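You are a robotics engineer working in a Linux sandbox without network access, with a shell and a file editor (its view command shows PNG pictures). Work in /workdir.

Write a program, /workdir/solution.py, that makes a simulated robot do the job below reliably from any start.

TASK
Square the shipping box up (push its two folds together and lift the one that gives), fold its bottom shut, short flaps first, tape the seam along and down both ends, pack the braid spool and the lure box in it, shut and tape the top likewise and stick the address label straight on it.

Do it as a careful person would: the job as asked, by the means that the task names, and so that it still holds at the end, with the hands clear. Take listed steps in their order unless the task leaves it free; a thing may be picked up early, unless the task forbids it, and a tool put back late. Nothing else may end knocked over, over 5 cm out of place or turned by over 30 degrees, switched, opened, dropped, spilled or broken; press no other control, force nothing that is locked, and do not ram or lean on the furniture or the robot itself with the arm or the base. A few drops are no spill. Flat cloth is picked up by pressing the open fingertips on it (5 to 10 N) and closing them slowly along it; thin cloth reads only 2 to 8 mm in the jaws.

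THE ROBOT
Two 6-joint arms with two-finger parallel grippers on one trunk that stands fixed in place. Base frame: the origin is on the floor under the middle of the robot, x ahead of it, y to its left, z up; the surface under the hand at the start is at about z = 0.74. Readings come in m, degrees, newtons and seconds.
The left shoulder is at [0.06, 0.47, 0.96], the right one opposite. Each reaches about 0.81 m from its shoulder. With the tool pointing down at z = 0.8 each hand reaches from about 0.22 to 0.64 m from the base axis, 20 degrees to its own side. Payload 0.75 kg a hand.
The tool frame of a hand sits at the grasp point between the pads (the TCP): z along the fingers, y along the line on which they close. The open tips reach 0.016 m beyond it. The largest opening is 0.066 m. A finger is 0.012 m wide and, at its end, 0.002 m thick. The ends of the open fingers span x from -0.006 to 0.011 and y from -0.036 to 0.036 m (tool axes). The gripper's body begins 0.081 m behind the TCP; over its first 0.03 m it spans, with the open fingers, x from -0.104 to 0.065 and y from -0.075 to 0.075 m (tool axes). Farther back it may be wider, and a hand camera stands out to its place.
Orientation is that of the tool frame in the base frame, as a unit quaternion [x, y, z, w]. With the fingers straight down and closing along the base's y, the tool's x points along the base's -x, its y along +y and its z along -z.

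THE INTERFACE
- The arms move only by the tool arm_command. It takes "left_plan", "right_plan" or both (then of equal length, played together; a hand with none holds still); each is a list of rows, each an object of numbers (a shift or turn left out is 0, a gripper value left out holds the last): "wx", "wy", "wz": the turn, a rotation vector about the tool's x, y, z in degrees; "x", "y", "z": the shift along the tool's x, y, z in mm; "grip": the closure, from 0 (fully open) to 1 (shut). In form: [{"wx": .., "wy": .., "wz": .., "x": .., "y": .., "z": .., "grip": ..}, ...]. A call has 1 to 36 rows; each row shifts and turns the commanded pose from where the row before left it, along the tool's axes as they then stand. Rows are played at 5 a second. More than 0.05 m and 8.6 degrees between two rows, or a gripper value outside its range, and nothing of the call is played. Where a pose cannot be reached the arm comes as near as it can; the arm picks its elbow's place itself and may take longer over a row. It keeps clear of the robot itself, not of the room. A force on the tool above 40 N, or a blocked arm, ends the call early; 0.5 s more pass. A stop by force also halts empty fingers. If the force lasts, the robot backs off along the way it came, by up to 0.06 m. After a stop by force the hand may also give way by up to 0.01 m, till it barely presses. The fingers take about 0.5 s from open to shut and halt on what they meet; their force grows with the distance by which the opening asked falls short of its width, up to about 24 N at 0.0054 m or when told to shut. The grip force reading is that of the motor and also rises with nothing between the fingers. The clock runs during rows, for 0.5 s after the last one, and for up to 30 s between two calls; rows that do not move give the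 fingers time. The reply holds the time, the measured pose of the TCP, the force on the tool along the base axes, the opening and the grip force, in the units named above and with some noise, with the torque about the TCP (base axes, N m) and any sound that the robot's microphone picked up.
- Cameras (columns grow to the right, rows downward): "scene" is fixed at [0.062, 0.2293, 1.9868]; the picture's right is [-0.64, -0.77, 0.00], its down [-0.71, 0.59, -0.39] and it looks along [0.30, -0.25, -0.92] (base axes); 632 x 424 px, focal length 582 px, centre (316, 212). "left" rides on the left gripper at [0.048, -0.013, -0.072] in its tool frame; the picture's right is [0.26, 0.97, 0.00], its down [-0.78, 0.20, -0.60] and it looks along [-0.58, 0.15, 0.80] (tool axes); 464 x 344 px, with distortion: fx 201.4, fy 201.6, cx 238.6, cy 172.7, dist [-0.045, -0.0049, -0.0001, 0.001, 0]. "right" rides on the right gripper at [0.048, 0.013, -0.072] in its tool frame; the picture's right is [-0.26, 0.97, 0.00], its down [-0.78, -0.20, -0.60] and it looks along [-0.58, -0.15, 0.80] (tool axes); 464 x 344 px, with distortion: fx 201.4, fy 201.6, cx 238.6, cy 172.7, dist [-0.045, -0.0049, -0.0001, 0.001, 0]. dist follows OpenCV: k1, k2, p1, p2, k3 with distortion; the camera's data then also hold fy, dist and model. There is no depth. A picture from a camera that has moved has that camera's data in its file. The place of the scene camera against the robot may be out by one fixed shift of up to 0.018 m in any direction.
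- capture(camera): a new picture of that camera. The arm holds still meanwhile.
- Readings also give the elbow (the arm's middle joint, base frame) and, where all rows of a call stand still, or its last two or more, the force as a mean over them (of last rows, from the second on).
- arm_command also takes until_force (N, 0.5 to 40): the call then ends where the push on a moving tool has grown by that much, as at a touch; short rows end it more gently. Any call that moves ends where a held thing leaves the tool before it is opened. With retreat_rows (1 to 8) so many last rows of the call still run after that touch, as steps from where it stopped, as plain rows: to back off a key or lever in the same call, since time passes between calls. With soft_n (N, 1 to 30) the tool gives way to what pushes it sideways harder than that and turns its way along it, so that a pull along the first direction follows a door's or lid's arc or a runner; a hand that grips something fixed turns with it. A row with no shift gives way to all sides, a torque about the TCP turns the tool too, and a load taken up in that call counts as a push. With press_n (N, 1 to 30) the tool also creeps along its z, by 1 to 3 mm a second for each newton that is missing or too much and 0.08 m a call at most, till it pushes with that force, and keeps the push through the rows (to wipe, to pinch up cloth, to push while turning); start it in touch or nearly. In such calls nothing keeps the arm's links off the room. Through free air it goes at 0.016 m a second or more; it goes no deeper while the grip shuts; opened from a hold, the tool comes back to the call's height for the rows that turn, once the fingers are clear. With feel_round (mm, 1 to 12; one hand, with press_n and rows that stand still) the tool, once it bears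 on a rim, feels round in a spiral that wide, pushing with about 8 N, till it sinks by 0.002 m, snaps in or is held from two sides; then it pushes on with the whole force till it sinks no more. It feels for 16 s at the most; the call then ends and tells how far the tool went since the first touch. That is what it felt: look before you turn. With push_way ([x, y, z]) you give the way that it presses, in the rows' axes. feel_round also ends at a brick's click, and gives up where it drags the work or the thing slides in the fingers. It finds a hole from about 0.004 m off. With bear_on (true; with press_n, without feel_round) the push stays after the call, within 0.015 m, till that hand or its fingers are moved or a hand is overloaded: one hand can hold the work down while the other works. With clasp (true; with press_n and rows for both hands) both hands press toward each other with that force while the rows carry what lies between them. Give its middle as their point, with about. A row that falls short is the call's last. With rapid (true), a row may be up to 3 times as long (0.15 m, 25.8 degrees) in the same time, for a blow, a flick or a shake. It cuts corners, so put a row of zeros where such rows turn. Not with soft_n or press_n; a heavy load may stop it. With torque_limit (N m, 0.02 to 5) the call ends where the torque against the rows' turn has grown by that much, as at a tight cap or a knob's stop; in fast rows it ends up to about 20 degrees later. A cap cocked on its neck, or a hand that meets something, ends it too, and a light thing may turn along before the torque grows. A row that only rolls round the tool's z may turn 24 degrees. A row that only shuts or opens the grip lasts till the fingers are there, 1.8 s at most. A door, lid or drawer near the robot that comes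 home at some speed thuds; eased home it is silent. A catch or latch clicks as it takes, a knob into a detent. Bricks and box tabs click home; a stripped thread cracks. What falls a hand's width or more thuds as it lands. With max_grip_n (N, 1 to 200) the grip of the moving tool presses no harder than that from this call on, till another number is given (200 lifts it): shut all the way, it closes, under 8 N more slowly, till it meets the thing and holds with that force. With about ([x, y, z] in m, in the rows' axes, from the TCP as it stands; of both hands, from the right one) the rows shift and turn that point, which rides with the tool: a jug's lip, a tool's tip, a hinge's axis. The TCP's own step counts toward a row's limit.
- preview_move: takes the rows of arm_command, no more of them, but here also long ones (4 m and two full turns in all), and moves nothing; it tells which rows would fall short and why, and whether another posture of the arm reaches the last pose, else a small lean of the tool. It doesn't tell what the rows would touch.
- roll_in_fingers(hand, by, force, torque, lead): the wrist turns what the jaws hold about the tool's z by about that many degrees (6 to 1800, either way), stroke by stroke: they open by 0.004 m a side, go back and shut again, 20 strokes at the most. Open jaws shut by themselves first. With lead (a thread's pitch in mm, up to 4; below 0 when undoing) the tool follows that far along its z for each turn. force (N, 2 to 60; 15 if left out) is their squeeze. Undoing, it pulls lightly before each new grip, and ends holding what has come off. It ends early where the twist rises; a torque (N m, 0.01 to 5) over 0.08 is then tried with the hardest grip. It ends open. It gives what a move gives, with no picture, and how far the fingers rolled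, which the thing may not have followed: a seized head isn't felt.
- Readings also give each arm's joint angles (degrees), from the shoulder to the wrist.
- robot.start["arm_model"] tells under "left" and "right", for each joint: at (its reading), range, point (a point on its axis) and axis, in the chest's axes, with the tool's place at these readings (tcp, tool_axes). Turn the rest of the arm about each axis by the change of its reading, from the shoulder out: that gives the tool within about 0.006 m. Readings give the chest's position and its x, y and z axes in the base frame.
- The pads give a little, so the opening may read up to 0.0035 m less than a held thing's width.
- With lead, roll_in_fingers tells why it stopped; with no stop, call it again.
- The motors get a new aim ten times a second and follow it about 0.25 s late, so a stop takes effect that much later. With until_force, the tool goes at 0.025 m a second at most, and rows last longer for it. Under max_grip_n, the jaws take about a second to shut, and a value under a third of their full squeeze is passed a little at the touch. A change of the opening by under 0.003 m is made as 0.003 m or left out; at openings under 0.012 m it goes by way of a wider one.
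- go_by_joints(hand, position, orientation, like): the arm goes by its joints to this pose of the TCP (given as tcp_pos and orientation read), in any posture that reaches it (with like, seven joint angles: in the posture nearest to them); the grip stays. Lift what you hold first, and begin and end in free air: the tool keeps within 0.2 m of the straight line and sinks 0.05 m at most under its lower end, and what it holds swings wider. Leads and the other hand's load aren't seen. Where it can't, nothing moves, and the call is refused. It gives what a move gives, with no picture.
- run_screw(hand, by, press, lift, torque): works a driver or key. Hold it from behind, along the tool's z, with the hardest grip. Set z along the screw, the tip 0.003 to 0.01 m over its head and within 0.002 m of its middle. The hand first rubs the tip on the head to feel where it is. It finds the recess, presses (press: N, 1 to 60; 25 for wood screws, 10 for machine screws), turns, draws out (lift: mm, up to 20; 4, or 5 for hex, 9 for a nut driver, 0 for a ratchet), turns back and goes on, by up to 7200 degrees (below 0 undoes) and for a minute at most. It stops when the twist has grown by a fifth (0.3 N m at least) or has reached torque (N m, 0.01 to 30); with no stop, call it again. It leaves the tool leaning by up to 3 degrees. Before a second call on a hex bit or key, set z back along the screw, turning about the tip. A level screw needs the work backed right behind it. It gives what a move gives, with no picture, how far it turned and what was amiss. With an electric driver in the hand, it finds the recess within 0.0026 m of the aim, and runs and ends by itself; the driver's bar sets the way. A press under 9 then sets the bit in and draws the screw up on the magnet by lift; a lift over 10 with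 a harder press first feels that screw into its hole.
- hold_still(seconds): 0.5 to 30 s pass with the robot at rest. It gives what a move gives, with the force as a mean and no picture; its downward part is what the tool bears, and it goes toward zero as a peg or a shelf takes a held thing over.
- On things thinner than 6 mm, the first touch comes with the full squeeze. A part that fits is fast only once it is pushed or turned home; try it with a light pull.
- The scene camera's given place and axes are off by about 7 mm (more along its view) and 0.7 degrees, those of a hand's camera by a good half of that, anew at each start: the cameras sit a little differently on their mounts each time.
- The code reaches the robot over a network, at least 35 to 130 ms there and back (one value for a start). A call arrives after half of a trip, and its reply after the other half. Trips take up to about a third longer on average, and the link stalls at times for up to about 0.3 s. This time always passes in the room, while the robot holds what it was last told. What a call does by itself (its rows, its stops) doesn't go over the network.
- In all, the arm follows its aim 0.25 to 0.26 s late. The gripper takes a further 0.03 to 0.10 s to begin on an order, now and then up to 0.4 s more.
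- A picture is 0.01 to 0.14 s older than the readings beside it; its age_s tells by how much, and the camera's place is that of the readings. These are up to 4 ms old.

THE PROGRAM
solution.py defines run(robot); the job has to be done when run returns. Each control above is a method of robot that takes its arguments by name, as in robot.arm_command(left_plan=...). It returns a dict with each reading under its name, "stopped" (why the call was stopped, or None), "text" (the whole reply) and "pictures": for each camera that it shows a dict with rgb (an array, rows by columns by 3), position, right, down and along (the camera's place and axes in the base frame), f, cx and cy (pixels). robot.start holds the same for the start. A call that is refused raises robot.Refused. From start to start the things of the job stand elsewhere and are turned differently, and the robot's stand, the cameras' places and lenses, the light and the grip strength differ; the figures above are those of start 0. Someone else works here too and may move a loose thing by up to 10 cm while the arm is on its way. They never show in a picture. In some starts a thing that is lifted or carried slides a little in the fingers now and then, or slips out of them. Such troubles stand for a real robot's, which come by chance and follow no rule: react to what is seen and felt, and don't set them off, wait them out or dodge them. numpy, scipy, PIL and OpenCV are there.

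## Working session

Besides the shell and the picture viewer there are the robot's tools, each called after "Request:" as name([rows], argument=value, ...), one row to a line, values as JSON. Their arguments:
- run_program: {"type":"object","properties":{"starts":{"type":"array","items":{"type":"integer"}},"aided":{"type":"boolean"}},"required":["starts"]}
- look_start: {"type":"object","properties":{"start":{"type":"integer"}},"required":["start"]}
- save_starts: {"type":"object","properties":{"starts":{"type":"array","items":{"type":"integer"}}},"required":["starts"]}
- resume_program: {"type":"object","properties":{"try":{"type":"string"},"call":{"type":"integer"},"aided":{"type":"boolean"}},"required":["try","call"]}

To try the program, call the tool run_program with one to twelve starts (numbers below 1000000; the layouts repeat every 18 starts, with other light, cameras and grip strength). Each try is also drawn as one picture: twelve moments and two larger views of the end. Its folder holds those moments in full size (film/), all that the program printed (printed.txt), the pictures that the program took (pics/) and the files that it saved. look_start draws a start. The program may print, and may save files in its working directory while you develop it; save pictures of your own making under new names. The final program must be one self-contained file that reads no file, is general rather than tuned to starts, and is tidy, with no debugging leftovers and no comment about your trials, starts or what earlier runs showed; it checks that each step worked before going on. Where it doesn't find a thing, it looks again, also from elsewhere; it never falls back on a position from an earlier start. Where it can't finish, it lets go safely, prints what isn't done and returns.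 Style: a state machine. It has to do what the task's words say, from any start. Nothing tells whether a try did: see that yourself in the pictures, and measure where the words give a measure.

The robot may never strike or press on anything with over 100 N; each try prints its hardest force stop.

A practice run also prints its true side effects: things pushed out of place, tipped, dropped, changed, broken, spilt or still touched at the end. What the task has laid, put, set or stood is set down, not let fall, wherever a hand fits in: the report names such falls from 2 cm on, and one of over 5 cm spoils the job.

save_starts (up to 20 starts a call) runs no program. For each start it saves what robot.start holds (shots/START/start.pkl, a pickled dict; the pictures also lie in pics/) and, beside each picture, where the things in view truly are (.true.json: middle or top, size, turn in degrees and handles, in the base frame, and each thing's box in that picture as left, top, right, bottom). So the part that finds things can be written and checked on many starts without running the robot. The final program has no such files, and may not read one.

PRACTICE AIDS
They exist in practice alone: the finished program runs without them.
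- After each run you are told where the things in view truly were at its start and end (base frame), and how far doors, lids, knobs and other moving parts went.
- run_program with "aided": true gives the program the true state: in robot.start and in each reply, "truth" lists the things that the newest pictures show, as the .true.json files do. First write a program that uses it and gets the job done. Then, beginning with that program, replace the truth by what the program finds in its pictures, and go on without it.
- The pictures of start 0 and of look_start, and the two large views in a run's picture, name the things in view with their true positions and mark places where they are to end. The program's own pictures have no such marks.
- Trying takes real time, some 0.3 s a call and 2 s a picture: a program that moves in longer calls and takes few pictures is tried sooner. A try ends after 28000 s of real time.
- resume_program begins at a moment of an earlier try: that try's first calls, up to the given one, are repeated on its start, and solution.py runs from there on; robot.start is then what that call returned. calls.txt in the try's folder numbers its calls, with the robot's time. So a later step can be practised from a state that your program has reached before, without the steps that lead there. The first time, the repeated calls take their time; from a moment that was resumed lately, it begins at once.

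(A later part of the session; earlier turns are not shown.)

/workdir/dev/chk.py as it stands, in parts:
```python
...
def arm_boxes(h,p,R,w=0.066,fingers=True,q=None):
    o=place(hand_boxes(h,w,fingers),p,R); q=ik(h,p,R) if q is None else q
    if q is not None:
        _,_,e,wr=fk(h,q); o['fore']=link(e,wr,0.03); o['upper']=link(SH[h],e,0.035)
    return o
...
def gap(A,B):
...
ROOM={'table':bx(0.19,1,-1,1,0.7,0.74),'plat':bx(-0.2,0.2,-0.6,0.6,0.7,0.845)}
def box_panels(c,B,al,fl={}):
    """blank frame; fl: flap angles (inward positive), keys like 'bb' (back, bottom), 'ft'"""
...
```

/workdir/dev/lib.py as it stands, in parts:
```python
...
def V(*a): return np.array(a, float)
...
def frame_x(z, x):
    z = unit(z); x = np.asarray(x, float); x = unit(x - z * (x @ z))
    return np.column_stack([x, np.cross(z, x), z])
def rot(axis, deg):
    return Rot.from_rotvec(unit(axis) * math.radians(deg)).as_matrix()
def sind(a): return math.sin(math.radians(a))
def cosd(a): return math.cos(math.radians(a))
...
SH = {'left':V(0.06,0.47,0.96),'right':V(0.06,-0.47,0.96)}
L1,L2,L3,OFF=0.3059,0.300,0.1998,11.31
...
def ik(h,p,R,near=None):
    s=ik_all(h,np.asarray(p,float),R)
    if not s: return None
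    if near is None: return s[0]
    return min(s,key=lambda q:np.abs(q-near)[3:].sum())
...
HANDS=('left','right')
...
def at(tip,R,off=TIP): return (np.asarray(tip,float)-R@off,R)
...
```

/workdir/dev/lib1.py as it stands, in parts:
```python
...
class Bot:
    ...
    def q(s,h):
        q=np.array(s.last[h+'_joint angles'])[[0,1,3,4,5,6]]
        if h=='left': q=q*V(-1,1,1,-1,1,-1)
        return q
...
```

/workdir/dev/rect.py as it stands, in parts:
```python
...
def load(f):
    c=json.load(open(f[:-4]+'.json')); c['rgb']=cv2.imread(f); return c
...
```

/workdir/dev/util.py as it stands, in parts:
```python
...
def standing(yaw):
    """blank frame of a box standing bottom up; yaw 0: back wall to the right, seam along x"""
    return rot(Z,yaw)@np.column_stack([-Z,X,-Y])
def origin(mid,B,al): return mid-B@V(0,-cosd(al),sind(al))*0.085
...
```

View /tmp/a.png

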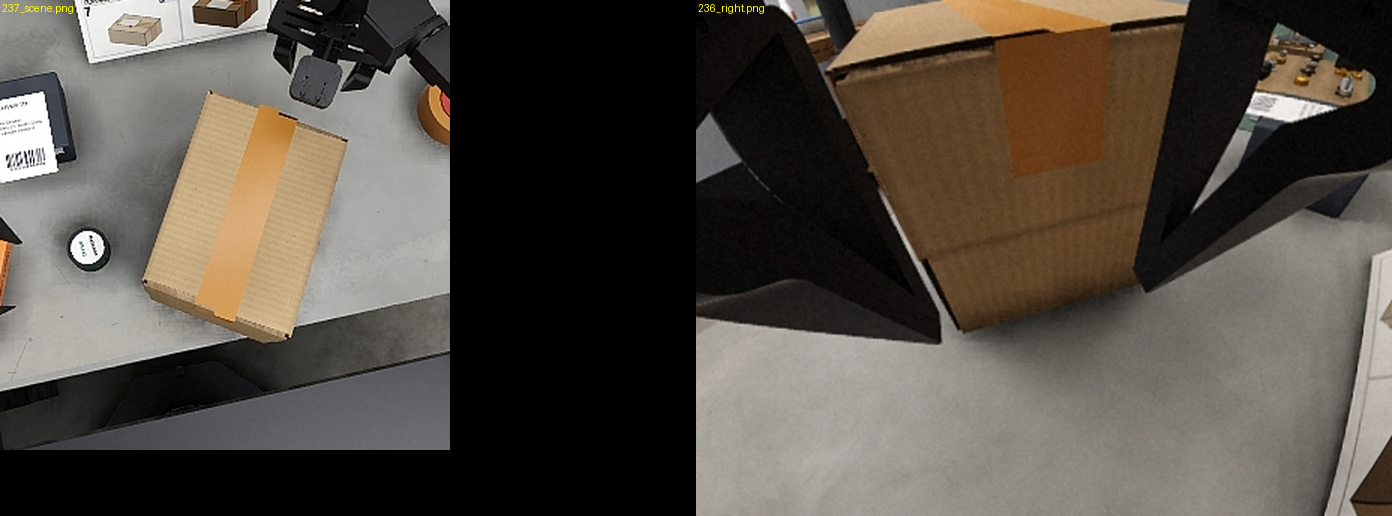

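```bash
cd /workdir/dev; cat layouts.py | head -20; python3 layouts.py | cut -c1-260; python3 - <<'E'
import json,glob,numpy as np
for s in range(18):
    j=json.load(open(glob.glob(f'/workdir/shots/{s}/pics/*scene.json')[0])); print(s,np.round(j['position'],2),np.round(j['along'],2),round(j['f']),end=' | ')
E
```

```text
import json,glob,numpy as np
for s in range(18):
    T={}
    for f in glob.glob(f'/workdir/shots/{s}/pics/*.true.json'):
        for t in json.load(open(f))['things']: T[t['name']]=t
    w=T['shipping box back wall']; a=np.arctan2(-w['axis'][1],-w['axis'][0]); c=np.array(w['centre'][:2])+0.17*np.array([-np.sin(a),np.cos(a)]); b={'yaw':np.degrees(a)-90}
    o=f"{s:2d} box {c[0]:.3f} {c[1]:6.3f} {b['yaw']+90:4.0f}"
    for n in ('braid spool','lure box','label feeder','red tape gun','leaflet'):
        if n in T:
            t=T[n]; p=t['centre']; o+=f" |{n.split()[-1][:4]} {p[0]:.2f} {p[1]:5.2f} {t['yaw']+(0 if 'gun' in n else 90):4.0f}"
    print(o)
 0 box 0.400 -0.090    0 |spoo 0.36  0.07    3 |box 0.29  0.14    3 |feed 0.55  0.14    0 |gun 0.41 -0.49   10 |leaf 0.73 -0.17    0
 1 box 0.383 -0.011  -16 |spoo 0.44  0.18  -47 |box 0.34  0.33  202 |feed 0.57  0.23  -25 |gun 0.45 -0.40   24
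 2 box 0.400 -0.090    0 |spoo 0.42  0.15   23 |box 0.25  0.20  184 |feed 0.55  0.14    0
 3 box 0.400 -0.140    0 |spoo 0.38  0.11   -5 |box 0.28  0.07  186 |feed 0.55  0.09    0 |leaf 0.73 -0.23    0
 4 box 0.450 -0.090    0 |spoo 0.41  0.09  -83 |box 0.39  0.23   70 |feed 0.60  0.14    0
 5 box 0.385 -0.166   13 |spoo 0.40  0.04  183 |box 0.34  0.15   57 |feed 0.59  0.11   -2
 6 box 0.330 -0.102   15 |spoo 0.30  0.19  174 |box 0.41  0.12  -19 |feed 0.58  0.16   -3
 7 box 0.400 -0.090    0 |spoo 0.39  0.17   -9 |box 0.25  0.20  180 |feed 0.55  0.14    0
 8 box 0.450 -0.140    0 |spoo 0.46  0.04  190 |box 0.36  0.12   79 |feed 0.60  0.09    0
 9 box 0.341 -0.053   16 |spoo 0.40  0.21  124 |box 0.30  0.28  158 |feed 0.59  0.17   -2 |gun 0.42 -0.41    4
10 box 0.380 -0.121    9 |spoo 0.37  0.20  151 |box 0.35  0.11   86 |feed 0.54  0.15   17 |leaf 0.71 -0.17    1
11 box 0.450 -0.140    0 |spoo 0.49  0.15  179 |box 0.32  0.16   -1 |feed 0.60  0.09    0
12 box 0.401 -0.121   13 |spoo 0.39  0.06   85 |box 0.53  0.18   -7 |feed 0.68  0.15   18 |leaf 0.79 -0.16   -9
13 box 0.459 -0.132    6 |spoo 0.43  0.10  138 |box 0.32  0.14  165 |feed 0.58  0.08    3 |gun 0.44 -0.52   15 |leaf 0.75 -0.24   -9
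14 box 0.379 -0.106    2 |spoo 0.46  0.14  -19 |box 0.36  0.12    3 |feed 0.64  0.13    6
15 box 0.433 -0.046   -9 |spoo 0.49  0.20  184 |box 0.34  0.19    0 |feed 0.67  0.17   -2 |gun 0.46 -0.42   -5 |leaf 0.76 -0.16    1
16 box 0.464 -0.073   17 |spoo 0.44  0.17  217 |box 0.33  0.17  -20 |feed 0.58  0.15   -3 |gun 0.52 -0.42    3
17 box 0.447 -0.120    6 |spoo 0.43  0.09   71 |box 0.40  0.21  236 |feed 0.62  0.14    2 |gun 0.55 -0.49   20
0 [0.06 0.23 1.99] [ 0.3  -0.25 -0.92] 582 | 1 [0.21 0.01 1.75] [ 0.17  0.03 -0.98] 489 | 2 [ 0.22 -0.32  1.69] [ 0.22  0.3  -0.93] 468 | 3 [ 0.05 -0.35  2.01] [ 0.31  0.22 -0.93] 582 | 4 [0.23 0.   1.72] [ 0.23 -0.05 -0.97] 469 | 5 [0.23 0.03 1.72] [ 0.22 -0.15 -0.97] 448 | 6 [0.23 0.2  1.71] [ 0.12 -0.25 -0.96] 416 | 7 [0.03 0.07 2.04] [ 0.31 -0.07 -0.95] 582 | 8 [ 0.15 -0.72  1.4 ] [ 0.42  0.64 -0.65] 519 | 9 [ 0.06 -0.16  1.72] [ 0.37  0.16 -0.92] 471 | 10 [-0.02 -0.08  2.04] [ 0.31  0.01 -0.95] 582 | 11 [ 0.28 -0.23  1.73] [ 0.21  0.16 -0.97] 512 | 12 [ 0.31 -0.07  1.73] [ 0.09  0.01 -1.  ] 375 | 13 [ 0.08 -0.1   1.67] [ 0.4   0.03 -0.92] 582 | 14 [ 0.04 -0.4   2.  ] [ 0.34  0.26 -0.9 ] 582 | 15 [0.21 0.09 1.69] [ 0.31 -0.09 -0.95] 446 | 16 [0.24 0.04 1.72] [ 0.22 -0.05 -0.97] 483 | 17 [0.09 0.89 1.49] [ 0.33 -0.76 -0.56] 582 | 
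```

```bash
cd /workdir/dev; cat > turn.py <<'E'
RHO={'left':-28,'right':28}
def clasp(h,c,S,theta,beta,gap=0.0):
    s=1 if h=='left' else -1; n=s*S[:,1]; w=rot(S[:,1],RHO[h]+theta)@Z
    z=-(n*cosd(beta)+w*sind(beta))
    return at(c+n*(0.087+0.006*abs(sind(beta))+gap),frame_x(z,w))
def turn_keys(m,yaw,m2,way=1):
    c0=m-Z*0.062; c1=V(0.38,-0.04,0.99); c2=V(m2[0],m2[1],0.74+0.066)
    K=[(c0,yaw,0,40),(c0+Z*0.04,yaw,0,35),(c1,0,0,0),(c1,0,way*180,0),(V(m2[0],m2[1],0.90),0,way*180,-45),(c2,0,way*180,-52)]
    return K
def between(k0,k1,n): return [tuple(a+(b-a)*i/n for a,b in zip(k0,k1)) for i in range(1,n+1)]
E
python3 - <<'E'
from chk import *
exec(open('util.py').read()); exec(open('turn.py').read())
for way in (1,-1):
  K=turn_keys(V(0.39,-0.115,0.927),-35,V(0.36,-0.10,0),way); print('way',way)
  ks=[K[0]]
  for a,b,n in zip(K,K[1:],(1,3,4,2,1)): ks+=between(a,b,n)
  last={}
  for c,yaw,th,be in ks:
    S=rot(Z,yaw); o=f'{c.round(2)} {yaw:.0f} {th:.0f} {be:.0f} '
    B=rot(S[:,1],th)@S@standing(0); mid=c+rot(S[:,1],th)@Z*0.011
    P=box_panels(origin(mid,B,90),B,90,dict(fb=90,bb=90,lb=90,rb=90))
    for h in HANDS:
        p,R=clasp(h,c,S,th,be); q=ik(h,p,R,last.get(h)); last[h]=q
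        A=arm_boxes(h,p,R,fingers=False,q=q)
        o+=f"{None if q is None else q.round().astype(int)} {np.linalg.norm(p-L3*R[:,2]-SH[h]):.2f} {gap(A,P)} {gap(A,ROOM)} | "
    print(o,gap(P,ROOM))
E
```

```text
way 1
[ 0.39 -0.12  0.86] -35 0 40 [-39  50  64 -63  57 -48] 0.54 39:cam/f 73:upper/plat | [ 25   9 140 103  42  72] 0.26 31:cam/b 35:hous/plat |  1:ft/table
[ 0.39 -0.12  0.9 ] -35 0 35 [-37  49  61 -65  63 -50] 0.55 44:cam/f 73:upper/plat | [ 25   2 142 104  42  74] 0.25 38:cam/b 55:hous/plat |  41:ft/table
[ 0.39 -0.09  0.93] -23 0 23 [-35  38  82 -82  61 -36] 0.49 58:cam/f 77:upper/plat | [ 22   6 138 105  54  67] 0.27 54:cam/b 70:hous/plat |  42:rt/plat
[ 0.38 -0.06  0.96] -12 0 12 [-33  30  99 -99  63 -23] 0.44 72:cam/f 82:upper/plat | [ 21  12 131 106  66  64] 0.31 71:cam/b 93:hous/plat |  47:rt/plat
[ 0.38 -0.04  0.99] 0 0 0 [ -33   24  113 -115   68  -10] 0.38 86:cam/f 87:upper/plat | [ 22  19 122 107  77  65] 0.35 86:cam/b 91:upper/plat |  62:rt/plat
[ 0.38 -0.04  0.99] 0 45 0 [ -33   24  113 -115   68  -55] 0.38 86:cam/f 87:upper/plat | [ 22  19 122 107  77 110] 0.35 86:cam/b 91:upper/plat |  76:lt/table
[ 0.38 -0.04  0.99] 0 90 0 [ -33   24  113 -115   68 -100] 0.38 86:cam/f 87:upper/plat | [ 22  19 122 107  77 155] 0.35 86:cam/b 91:upper/plat |  61:lt/plat
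[ 0.38 -0.04  0.99] 0 135 0 [ -33   24  113 -115   68 -145] 0.38 86:cam/f 87:upper/plat | [  22   19  122  107   77 -160] 0.35 86:cam/b 91:upper/plat |  108:l/plat
[ 0.38 -0.04  0.99] 0 180 0 [ -33   24  113 -115   68  170] 0.38 86:cam/f 87:upper/plat | [  22   19  122  107   77 -115] 0.35 86:cam/b 91:upper/plat |  101:lb/plat
[ 0.37 -0.07  0.94] 0 180 -22 [ -43   19  115 -117   38  167] 0.37 72:hous/ft 90:upper/plat | [  18   18  116   80   72 -101] 0.37 72:hous/bt 93:upper/plat |  61:l/plat
[ 0.36 -0.1   0.9 ] 0 180 -45 [-55  21 107 -83   8 126] 0.41 13:hous/ft 90:upper/plat | [ 19  20 109  55  71 -88] 0.40 13:hous/bt 92:upper/plat |  38:l/plat
[ 0.36 -0.1   0.81] 0 180 -52 [-57  32 106  14  -5  28] 0.41 3:hous/ft 48:rail/plat | [ 21  32 107  52  64 -93] 0.41 3:hous/bt 81:rail/table |  2:fb/table
way -1
[ 0.39 -0.12  0.86] -35 0 40 [-39  50  64 -63  57 -48] 0.54 39:cam/f 73:upper/plat | [ 25   9 140 103  42  72] 0.26 31:cam/b 35:hous/plat |  1:ft/table
[ 0.39 -0.12  0.9 ] -35 0 35 [-37  49  61 -65  63 -50] 0.55 44:cam/f 73:upper/plat | [ 25   2 142 104  42  74] 0.25 38:cam/b 55:hous/plat |  41:ft/table
[ 0.39 -0.09  0.93] -23 0 23 [-35  38  82 -82  61 -36] 0.49 58:cam/f 77:upper/plat | [ 22   6 138 105  54  67] 0.27 54:cam/b 70:hous/plat |  42:rt/plat
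[ 0.38 -0.06  0.96] -12 0 12 [-33  30  99 -99  63 -23] 0.44 72:cam/f 82:upper/plat | [ 21  12 131 106  66  64] 0.31 71:cam/b 93:hous/plat |  47:rt/plat
[ 0.38 -0.04  0.99] 0 0 0 [ -33   24  113 -115   68  -10] 0.38 86:cam/f 87:upper/plat | [ 22  19 122 107  77  65] 0.35 86:cam/b 91:upper/plat |  62:rt/plat
[ 0.38 -0.04  0.99] 0 -45 0 [ -33   24  113 -115   68   35] 0.38 86:cam/f 87:upper/plat | [ 22  19 122 107  77  20] 0.35 86:cam/b 91:upper/plat |  76:rt/table
[ 0.38 -0.04  0.99] 0 -90 0 [ -33   24  113 -115   68   80] 0.38 86:cam/f 87:upper/plat | [ 22  19 122 107  77 -25] 0.35 86:cam/b 91:upper/plat |  119:rb/plat
[ 0.38 -0.04  0.99] 0 -135 0 [ -33   24  113 -115   68  125] 0.38 86:cam/f 87:upper/plat | [ 22  19 122 107  77 -70] 0.35 86:cam/b 91:upper/plat |  120:r/table
[ 0.38 -0.04  0.99] 0 -180 0 [ -33   24  113 -115   68  170] 0.38 86:cam/f 87:upper/plat | [  22   19  122  107   77 -115] 0.35 86:cam/b 91:upper/plat |  101:lb/plat
[ 0.37 -0.07  0.94] 0 -180 -22 [ -43   19  115 -117   38  167] 0.37 72:hous/ft 90:upper/plat | [  18   18  116   80   72 -101] 0.37 72:hous/bt 93:upper/plat |  61:l/plat
[ 0.36 -0.1   0.9 ] 0 -180 -45 [-55  21 107 -83   8 126] 0.41 13:hous/ft 90:upper/plat | [ 19  20 109  55  71 -88] 0.40 13:hous/bt 92:upper/plat |  38:l/plat
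[ 0.36 -0.1   0.81] 0 -180 -52 [-57  32 106  14  -5  28] 0.41 3:hous/ft 48:rail/plat | [ 21  32 107  52  64 -93] 0.41 3:hous/bt 81:rail/table |  2:fb/table
```

```bash
cd /workdir/dev; ls -la; cat b.py; cat lib.py
```

```text
total 124
drwxr-xr-x 2 agent agent  4096 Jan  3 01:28 .
drwxr-xr-x 7 agent agent  4096 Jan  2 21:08 ..
-rwxr-xr-x 1 agent agent   197 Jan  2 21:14 L
-rwxr-xr-x 1 agent agent   224 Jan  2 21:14 P
-rw-r--r-- 1 agent agent   506 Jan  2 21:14 b.py
-rw-r--r-- 1 agent agent  2733 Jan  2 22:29 chk.py
-rw-r--r-- 1 agent agent  1355 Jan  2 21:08 e1.py
-rw-r--r-- 1 agent agent   710 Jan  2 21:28 e2.py
-rw-r--r-- 1 agent agent   658 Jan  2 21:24 e3.py
-rw-r--r-- 1 agent agent   737 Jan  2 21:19 e4.py
-rw-r--r-- 1 agent agent  1027 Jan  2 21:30 e5.py
-rw-r--r-- 1 agent agent  1042 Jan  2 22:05 f1.py
-rw-r--r-- 1 agent agent  1242 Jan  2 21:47 f2.py
-rw-r--r-- 1 agent agent   856 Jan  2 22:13 f3.py
-rw-r--r-- 1 agent agent  1515 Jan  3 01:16 f4.py
-rw-r--r-- 1 agent agent   762 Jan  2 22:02 f5.py
-rw-r--r-- 1 agent agent  1174 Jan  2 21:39 fitlag.py
-rw-r--r-- 1 agent agent  1661 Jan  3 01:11 gun2.py
-rw-r--r-- 1 agent agent   659 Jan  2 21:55 layouts.py
-rw-r--r-- 1 agent agent 12042 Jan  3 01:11 lib.py
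-rw-r--r-- 1 agent agent  2608 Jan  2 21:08 lib0.py
-rw-r--r-- 1 agent agent  7870 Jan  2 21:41 lib1.py
-rw-r--r-- 1 agent agent   717 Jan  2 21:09 mont.py
-rw-r--r-- 1 agent agent   827 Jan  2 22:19 rect.py
-rw-r--r-- 1 agent agent   377 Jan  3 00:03 t.py
-rw-r--r-- 1 agent agent   571 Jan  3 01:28 turn.py
-rw-r--r-- 1 agent agent  6087 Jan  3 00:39 util.py
import sys,pickle,glob
# b.py exp.py [try call]
src=open('/workdir/dev/lib.py').read()
res=None
files=[a for a in sys.argv[1:] if a.endswith('.py')]; rest=[a for a in sys.argv[1:] if not a.endswith('.py')]
if rest:
    d=glob.glob(f'/workdir/runs/{int(rest[0]):03d}_*')[0]; n=int(rest[1])
    res=pickle.dumps((n,pickle.load(open(d+'/hist.pkl','rb'))[n])); print(d.split('/')[-1],n)
open('/workdir/solution.py','w').write(src+f'\nRESUME={res!r}\n'+'\n'.join(open('/workdir/dev/'+f).read() for f in files))
import math, time, json, pickle
import numpy as np
import cv2
from scipy.spatial.transform import Rotation as Rot
np.set_printoptions(suppress=True, linewidth=200)
X, Y, Z = np.eye(3)
def V(*a): return np.array(a, float)
def unit(v):
    v = np.asarray(v, float); return v / np.linalg.norm(v)
def frame(z, y):
    z = unit(z); y = np.asarray(y, float); y = unit(y - z * (y @ z))
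    return np.column_stack([np.cross(y, z), y, z])
def frame_x(z, x):
    z = unit(z); x = np.asarray(x, float); x = unit(x - z * (x @ z))
    return np.column_stack([x, np.cross(z, x), z])
def rot(axis, deg):
    return Rot.from_rotvec(unit(axis) * math.radians(deg)).as_matrix()
def sind(a): return math.sin(math.radians(a))
def cosd(a): return math.cos(math.radians(a))
def angle_between(A,B): return math.degrees(Rot.from_matrix(A.T@B).magnitude())
DOWN = frame([0,0,-1],[0,1,0])
SH = {'left':V(0.06,0.47,0.96),'right':V(0.06,-0.47,0.96)}
L1,L2,L3,OFF=0.3059,0.300,0.1998,11.31
LO=V(-175,-104,2,-175,-105,-175); HI=V(175,70,178,175,126,175)
def ik_all(h,p,R):
    """joint sets (waist, shoulder, elbow, roll, wrist, twist), right-arm sign convention"""
    w=p-L3*R[:,2]-SH[h]
    r=math.hypot(w[0],w[1]); d=np.linalg.norm(w)
    if d>L1+L2-0.002 or d<0.06: return []
    q1=math.degrees(math.atan2(w[1],w[0]))
    bend=180-math.degrees(math.acos((L1*L1+L2*L2-d*d)/(2*L1*L2)))
    up=math.degrees(math.atan2(r,w[2]))-math.degrees(math.acos((L1*L1+d*d-L2*L2)/(2*L1*d)))
    q2=up-OFF; q3=bend+OFF
    F=rot(Z,q1)@rot(Y,q2+q3)
    M=F.T@R
    out=[]
    b=math.degrees(math.acos(max(-1,min(1,M[2,2]))))
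    a=math.degrees(math.atan2(M[1,2],M[0,2])); c=math.degrees(math.atan2(M[2,1],-M[2,0]))
    for a_,b_,c_ in ((a,b,c),(a+180,-b,c+180)):
        out.append(V(q1,q2,q3,(a_+180)%360-180,b_,(c_+180)%360-180))
    return out
def margin(q): return float(np.min(np.minimum(q-LO,HI-q)))
def ik(h,p,R,near=None):
    s=ik_all(h,np.asarray(p,float),R)
    if not s: return None
    if near is None: return s[0]
    return min(s,key=lambda q:np.abs(q-near)[3:].sum())
def fk(h,q):
    Rw=rot(Z,q[0]); e=SH[h]+Rw@rot(Y,q[1]+OFF)@Z*L1
    F=Rw@rot(Y,q[1]+q[2]); w=e+F@Z*L2
    R=F@rot(Z,q[3])@rot(Y,q[4])@rot(Z,q[5])
    return w+R@Z*L3,R,e,w
def lerp(a,b,n):
    rv=Rot.from_matrix(a[1].T@b[1]).as_rotvec()
    return [(a[0]+(b[0]-a[0])*k/n, a[1]@Rot.from_rotvec(rv*k/n).as_matrix()) for k in range(1,n+1)]

LOG=open('log.txt','w') if __name__!='lib' else None
def log(*a):
    print(*a,file=LOG,flush=True)
HANDS=('left','right')
FRIC=V(0.3,0.55,0.5,0.3,0.15,0.3)
KP=V(43,265,227,78,37,10.4); WSTEP=V(1,1,2,.25,.25,.25)
LOAD=V(7,0.5,0.5,7,3,0)
def sag(h,q):
    p,R,e,w=fk(h,q); out=rot(Z,q[0])@X
    re,rw,rt=(e-SH[h])@out,(w-e)@out,(p-w)@out
    return V(0,0.4-3.2*re-3.0*rw-1.3*rt,-0.55,0,-0.17-2.3*rt,0)
class Arm:
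    def __init__(s,h,pose):
        s.h=h; s.want=s.cmd=pose; s.q=ik(h,*pose); s.way=np.zeros(6); s.bias=np.zeros(6); s.load=np.zeros(6); s.load_to=np.zeros(6); s.wr=np.zeros(6); s.wr_to=np.zeros(6)
    def aim(s,pose):
        p,R=pose; w=p-L3*R[:,2]-SH[s.h]; d=np.linalg.norm(w)
        if d>0.6: p=p-w*(1-0.6/d)
        q=ik(s.h,p,R,s.q); qc=np.clip(q,LO+2.5,HI-2.5)
        if d>0.602 or margin(q)<2 or np.abs(q-s.q).max()>40:
            if not getattr(s,'warned',0): log('   IK?',s.h,pose[0].round(3),round(d,3),s.q.round(),q.round())
            s.warned=1
        else: s.warned=0
        q=qc
        s.way=np.clip(s.way+(q-s.q)/0.3,-1,1); s.q=q; s.want=pose
        s.load=s.load+np.clip(s.load_to-s.load,-0.7,0.7)
        s.wr=s.wr+np.clip(s.wr_to-s.wr,-WSTEP,WSTEP)
        c=q+np.degrees(jac(s.h,q).T@s.wr/KP)+sag(s.h,q)+FRIC*s.way+s.bias+s.load; c[2]=max(c[2],OFF+8)
        s.cmd=fk(s.h,c)[:2]
        return s.cmd
class Bot:
    def __init__(s, robot):
        s.r = robot; s.last = robot.start; s.truth=robot.start.get('truth'); s.n=0
        if 'left_tcp_pos' not in s.last: s.last=robot.hold_still(seconds=0.5); s.n+=1
        s.arm = {h: Arm(h,s.pose(h)) for h in HANDS}; s.mem={}; s.hist={}
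        if RESUME:
            n,(arms,s.mem)=pickle.loads(RESUME); s.n+=n
            for h in HANDS: s.arm[h].__dict__.update(arms[h])
    def snap(s):
        s.hist[s.n]=pickle.loads(pickle.dumps(({h:s.arm[h].__dict__ for h in HANDS},s.mem))); pickle.dump(s.hist,open('hist.pkl','wb'))
    def pose(s, h):
        return np.array(s.last[h+'_tcp_pos'], float), Rot.from_quat(s.last[h+'_orientation']).as_matrix()
    def want(s,h): return s.arm[h].want
    def force(s,h): return np.array(s.last[h+'_ft_force'])
    def call(s,name,**kw):
        r=getattr(s.r,name)(**kw); s.n+=1
        if 'truth' in r: s.truth=r['truth']
        if 'left_tcp_pos' in r: s.last=r
        return r
    def report(s,hands,tag=''):
        for h in hands:
            p,R=s.pose(h); w=s.arm[h].want
            f=lambda v:' '.join(str(int(round(x))) for x in v)
            log(f"#{s.n} {tag} {h[0]} {f(p*1000)} e {f((p-w[0])*1000)} F {f(s.last[h+'_ft_force'])} w{s.last[h+'_gripper_width']*1000:.0f} |q {f(s.arm[h].q)} r {f(np.degrees(Rot.from_matrix(R@w[1].T).as_rotvec()))}")
        extra=[l for l in s.last['text'].split('\n') if not l.startswith(('t:','left_','right_','chest','left joints','right joints','stops so far','stopped in'))]
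        if extra or s.last['stopped']: log('    !!',str(s.last['stopped'])[:150],str(extra)[:150])
    def sync(s,h,p,R,like=None):
        a=s.arm[h]; a.q=ik(h,p,R) if like is None else ik(h,p,R,like); c=a.aim((np.array(p,float),R))
        kw={}
        if like is not None:
            q=a.q*(V(-1,1,1,-1,1,-1) if h=='left' else 1); kw['like']=[float(x) for x in np.insert(q,2,0)]
        s.call('go_by_joints',hand=h,position=[float(x) for x in c[0]],orientation=[float(x) for x in Rot.from_matrix(c[1]).as_quat()],**kw)
        s.report([h],'sync'); s.snap()
    def play(s,paths,grip=None,tag='',**kw):
        n=max(len(p) for p in paths.values())
        full={h:[s.want(h)]+list(p)+[p[-1]]*(n-len(p)) for h,p in paths.items()}; paths={h:[] for h in full}
        for i in range(n):
            k=max(max(math.ceil(np.linalg.norm(p[i+1][0]-p[i][0])/0.034),math.ceil(angle_between(p[i][1],p[i+1][1])/6.2),1) for p in full.values())
            for h,p in full.items(): paths[h]+=[w+tuple(p[i+1][2:]) for w in lerp(p[i],p[i+1],k)]
        allrows={h:[] for h in paths}
        for ws in zip(*paths.values()):
            legs={h:(s.arm[h].cmd,s.arm[h].aim(w[:2])) for h,w in zip(paths,ws)}
            k=max(max(math.ceil(np.linalg.norm(c[0]-o[0])/0.048),math.ceil(angle_between(o[1],c[1])/8.4),1) for o,c in legs.values())
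            for h,w in zip(paths,ws):
                p,R=legs[h][0]
                for c in lerp(*legs[h],k):
                    d=R.T@(c[0]-p)*1000; rv=np.degrees(Rot.from_matrix(R.T@c[1]).as_rotvec()); p,R=c
                    row=dict(x=d[0],y=d[1],z=d[2],wx=rv[0],wy=rv[1],wz=rv[2])
                    if len(w)>2 and w[2] is not None: row['grip']=w[2]
                    elif grip and h in grip: row['grip']=grip[h]
                    allrows[h].append({k_:round(float(v),4) for k_,v in row.items()})
        for i in range(0,len(allrows[h]),36):
            plans={h+'_plan':r[i:i+36] for h,r in allrows.items()}
            s.call('arm_command',**plans,**kw)
            s.report(paths,tag)
            if s.last['stopped']:
                for h in paths:
                    a=s.arm[h]; a.want=a.cmd=s.pose(h); q=ik(h,*a.want,a.q); a.q=a.q if q is None else q
            s.snap()
            if 'out of reach' in s.last['text']: raise RuntimeError('short row')
            if s.last['stopped']: break
        return s.last
    def move(s, step=0.03, ang=6.5, grip=None, n=1, **kw):
        t = {h:kw.pop(h) for h in HANDS if h in kw}
        t = {h:(s.want(h)[0] if p is None else np.array(p,float), s.want(h)[1] if R is None else R) for h,(p,R) in t.items()}
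        for h in grip or {}: t.setdefault(h,s.want(h))
        for h,(p,R) in t.items():
            p0,R0=s.want(h)
            n=max(n,math.ceil(np.linalg.norm(p-p0)/step),math.ceil(angle_between(R0,R)/ang))
        return s.play({h:lerp(s.want(h),w,n) for h,w in t.items()},grip=grip,**kw)
    def via(s,h,*poses,step=0.03,ang=6.5,**kw):
        return s.play({h:chain(s.want(h),poses,step,ang)},**kw)
    def settle(s,*hs,tol=0.0015,tries=2):
        for _ in range(tries):
            off=[h for h in hs if np.linalg.norm(s.pose(h)[0]-s.want(h)[0])>tol]
            if not off: return
            for h in off:
                a=s.arm[h]; q=ik(h,*s.pose(h),a.q)
                if q is None: continue
                e=np.clip(a.q-q,-1.5,1.5); e[3:]*=abs(sind(a.q[4]))>0.3; m=np.abs(e)>0.08
                a.way[m]=np.sign(e[m]); a.bias+=0.8*e*m
            s.play({h:[s.want(h)]*2 for h in off},tag='settle')
    def track(s,paths,every=3,extra=1,tag='track',**kw):
        n=max(len(p) for p in paths.values())
        paths={h:list(p)+[p[-1]]*(n+extra*every-len(p)) for h,p in paths.items()}
        for i in range(0,n+extra*every,every):
            s.play({h:p[i:i+every] for h,p in paths.items()},tag=tag,**kw)
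            if s.last['stopped']: break
            for h in paths:
                a=s.arm[h]; q=ik(h,*s.pose(h),a.q)
                if q is not None: a.load_to=np.clip(a.load+0.9*(a.q-q),-LOAD,LOAD)
    def exert(s,h,*loads):
        """loads: (force, offset from the TCP)"""
        s.arm[h].wr_to=sum((np.r_[f,np.cross(r,f)] for f,r in loads),np.zeros(6))
    def felt(s,h):
        """wrench the hand exerts, from the joints' give"""
        a=s.arm[h]; q=ik(h,*s.pose(h),a.q); J=jac(h,a.q); tau=J.T@a.wr+KP*np.radians(a.q-q+a.load)
        return np.linalg.solve(J@np.diag(1/KP)@J.T+np.diag([0,0,0,1,1,1])*1e-2,J@(tau/KP))
    def relax(s,*hs):
        for h in hs or HANDS: s.arm[h].load_to=np.zeros(6)
    def rel(s,**kw):
        for h in HANDS:
            if h in kw: kw[h]=(s.want(h)[0]+np.array(kw[h],float),None)
        return s.move(**kw)
    def jpath(s,h,p,R,flip=False):
        q0=s.arm[h].q; q1=ik_all(h,np.array(p,float),R)[1 if flip else 0]
        n=1
        while True:
            path=[fk(h,q0+(q1-q0)*k/n)[:2] for k in range(n+1)]
            if all(np.linalg.norm(a[0]-b[0])<0.035 and angle_between(a[1],b[1])<6.5 for a,b in zip(path,path[1:])): break
            n+=1
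        return path[1:]
    def jmove(s,h,p,R,flip=False,grip=None):
        return s.play({h:s.jpath(h,p,R,flip)},grip=None if grip is None else {h:grip})
    def wait(s,t):
        s.call('hold_still',seconds=t); s.snap()
    def cap(s,*cs):
        for c in cs:
            r=s.call('capture',camera=c); log(f'#{s.n} cap {c}'); s.snap()
        return r['pictures'][c]
    def thing(s,name):
        for t in s.truth:
            if t['name']==name: return t
    def box(s):
        o=[]
        for t in s.truth or []:
            if t['name'].startswith('shipping box'):
                nm=''.join(w[0] if w not in('back','bottom') else w[:2] for w in t['name'].split()[2:])
                if 'now' in t:
                    if abs(t['now'])>=1 and nm!='baw': o.append(f"{nm}={t['now']:.0f}")
                elif not nm: o.append(f"BOX{t['centre']} y{t['yaw']:.0f} t{t.get('tilt')}")
        log('   ',' '.join(sorted(o)))
def chain(start,poses,step=0.03,ang=6.5):
    out=[]
    for w in poses:
        w=(np.array(w[0],float),start[1] if w[1] is None else w[1])+tuple(w[2:])
        n=max(1,math.ceil(np.linalg.norm(w[0]-start[0])/step),math.ceil(angle_between(start[1],w[1])/ang))
        out+=[x+tuple(w[2:]) for x in lerp(start,w,n)]; start=w
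    return out

def run(robot):
    b=Bot(robot)
    try: exp(b)
    finally: b.snap()
def jac(h,q):
    p,R,e,w=fk(h,q); Rw=rot(Z,q[0]); F=Rw@rot(Y,q[1]+q[2])
    axes=[Z,Rw@Y,Rw@Y,F@Z,F@rot(Z,q[3])@Y,R@Z]; pts=[SH[h],SH[h],e,w,w,w]
    return np.column_stack([np.r_[np.cross(a,p-o),a] for a,o in zip(axes,pts)])
TIP=V(0,0,0.016)
def at(tip,R,off=TIP): return (np.asarray(tip,float)-R@off,R)
def lean(d,deg,R=DOWN):
    """tool whose wrist leans toward horizontal direction d"""
    return rot(np.cross(Z,unit(d)),deg)@R
```

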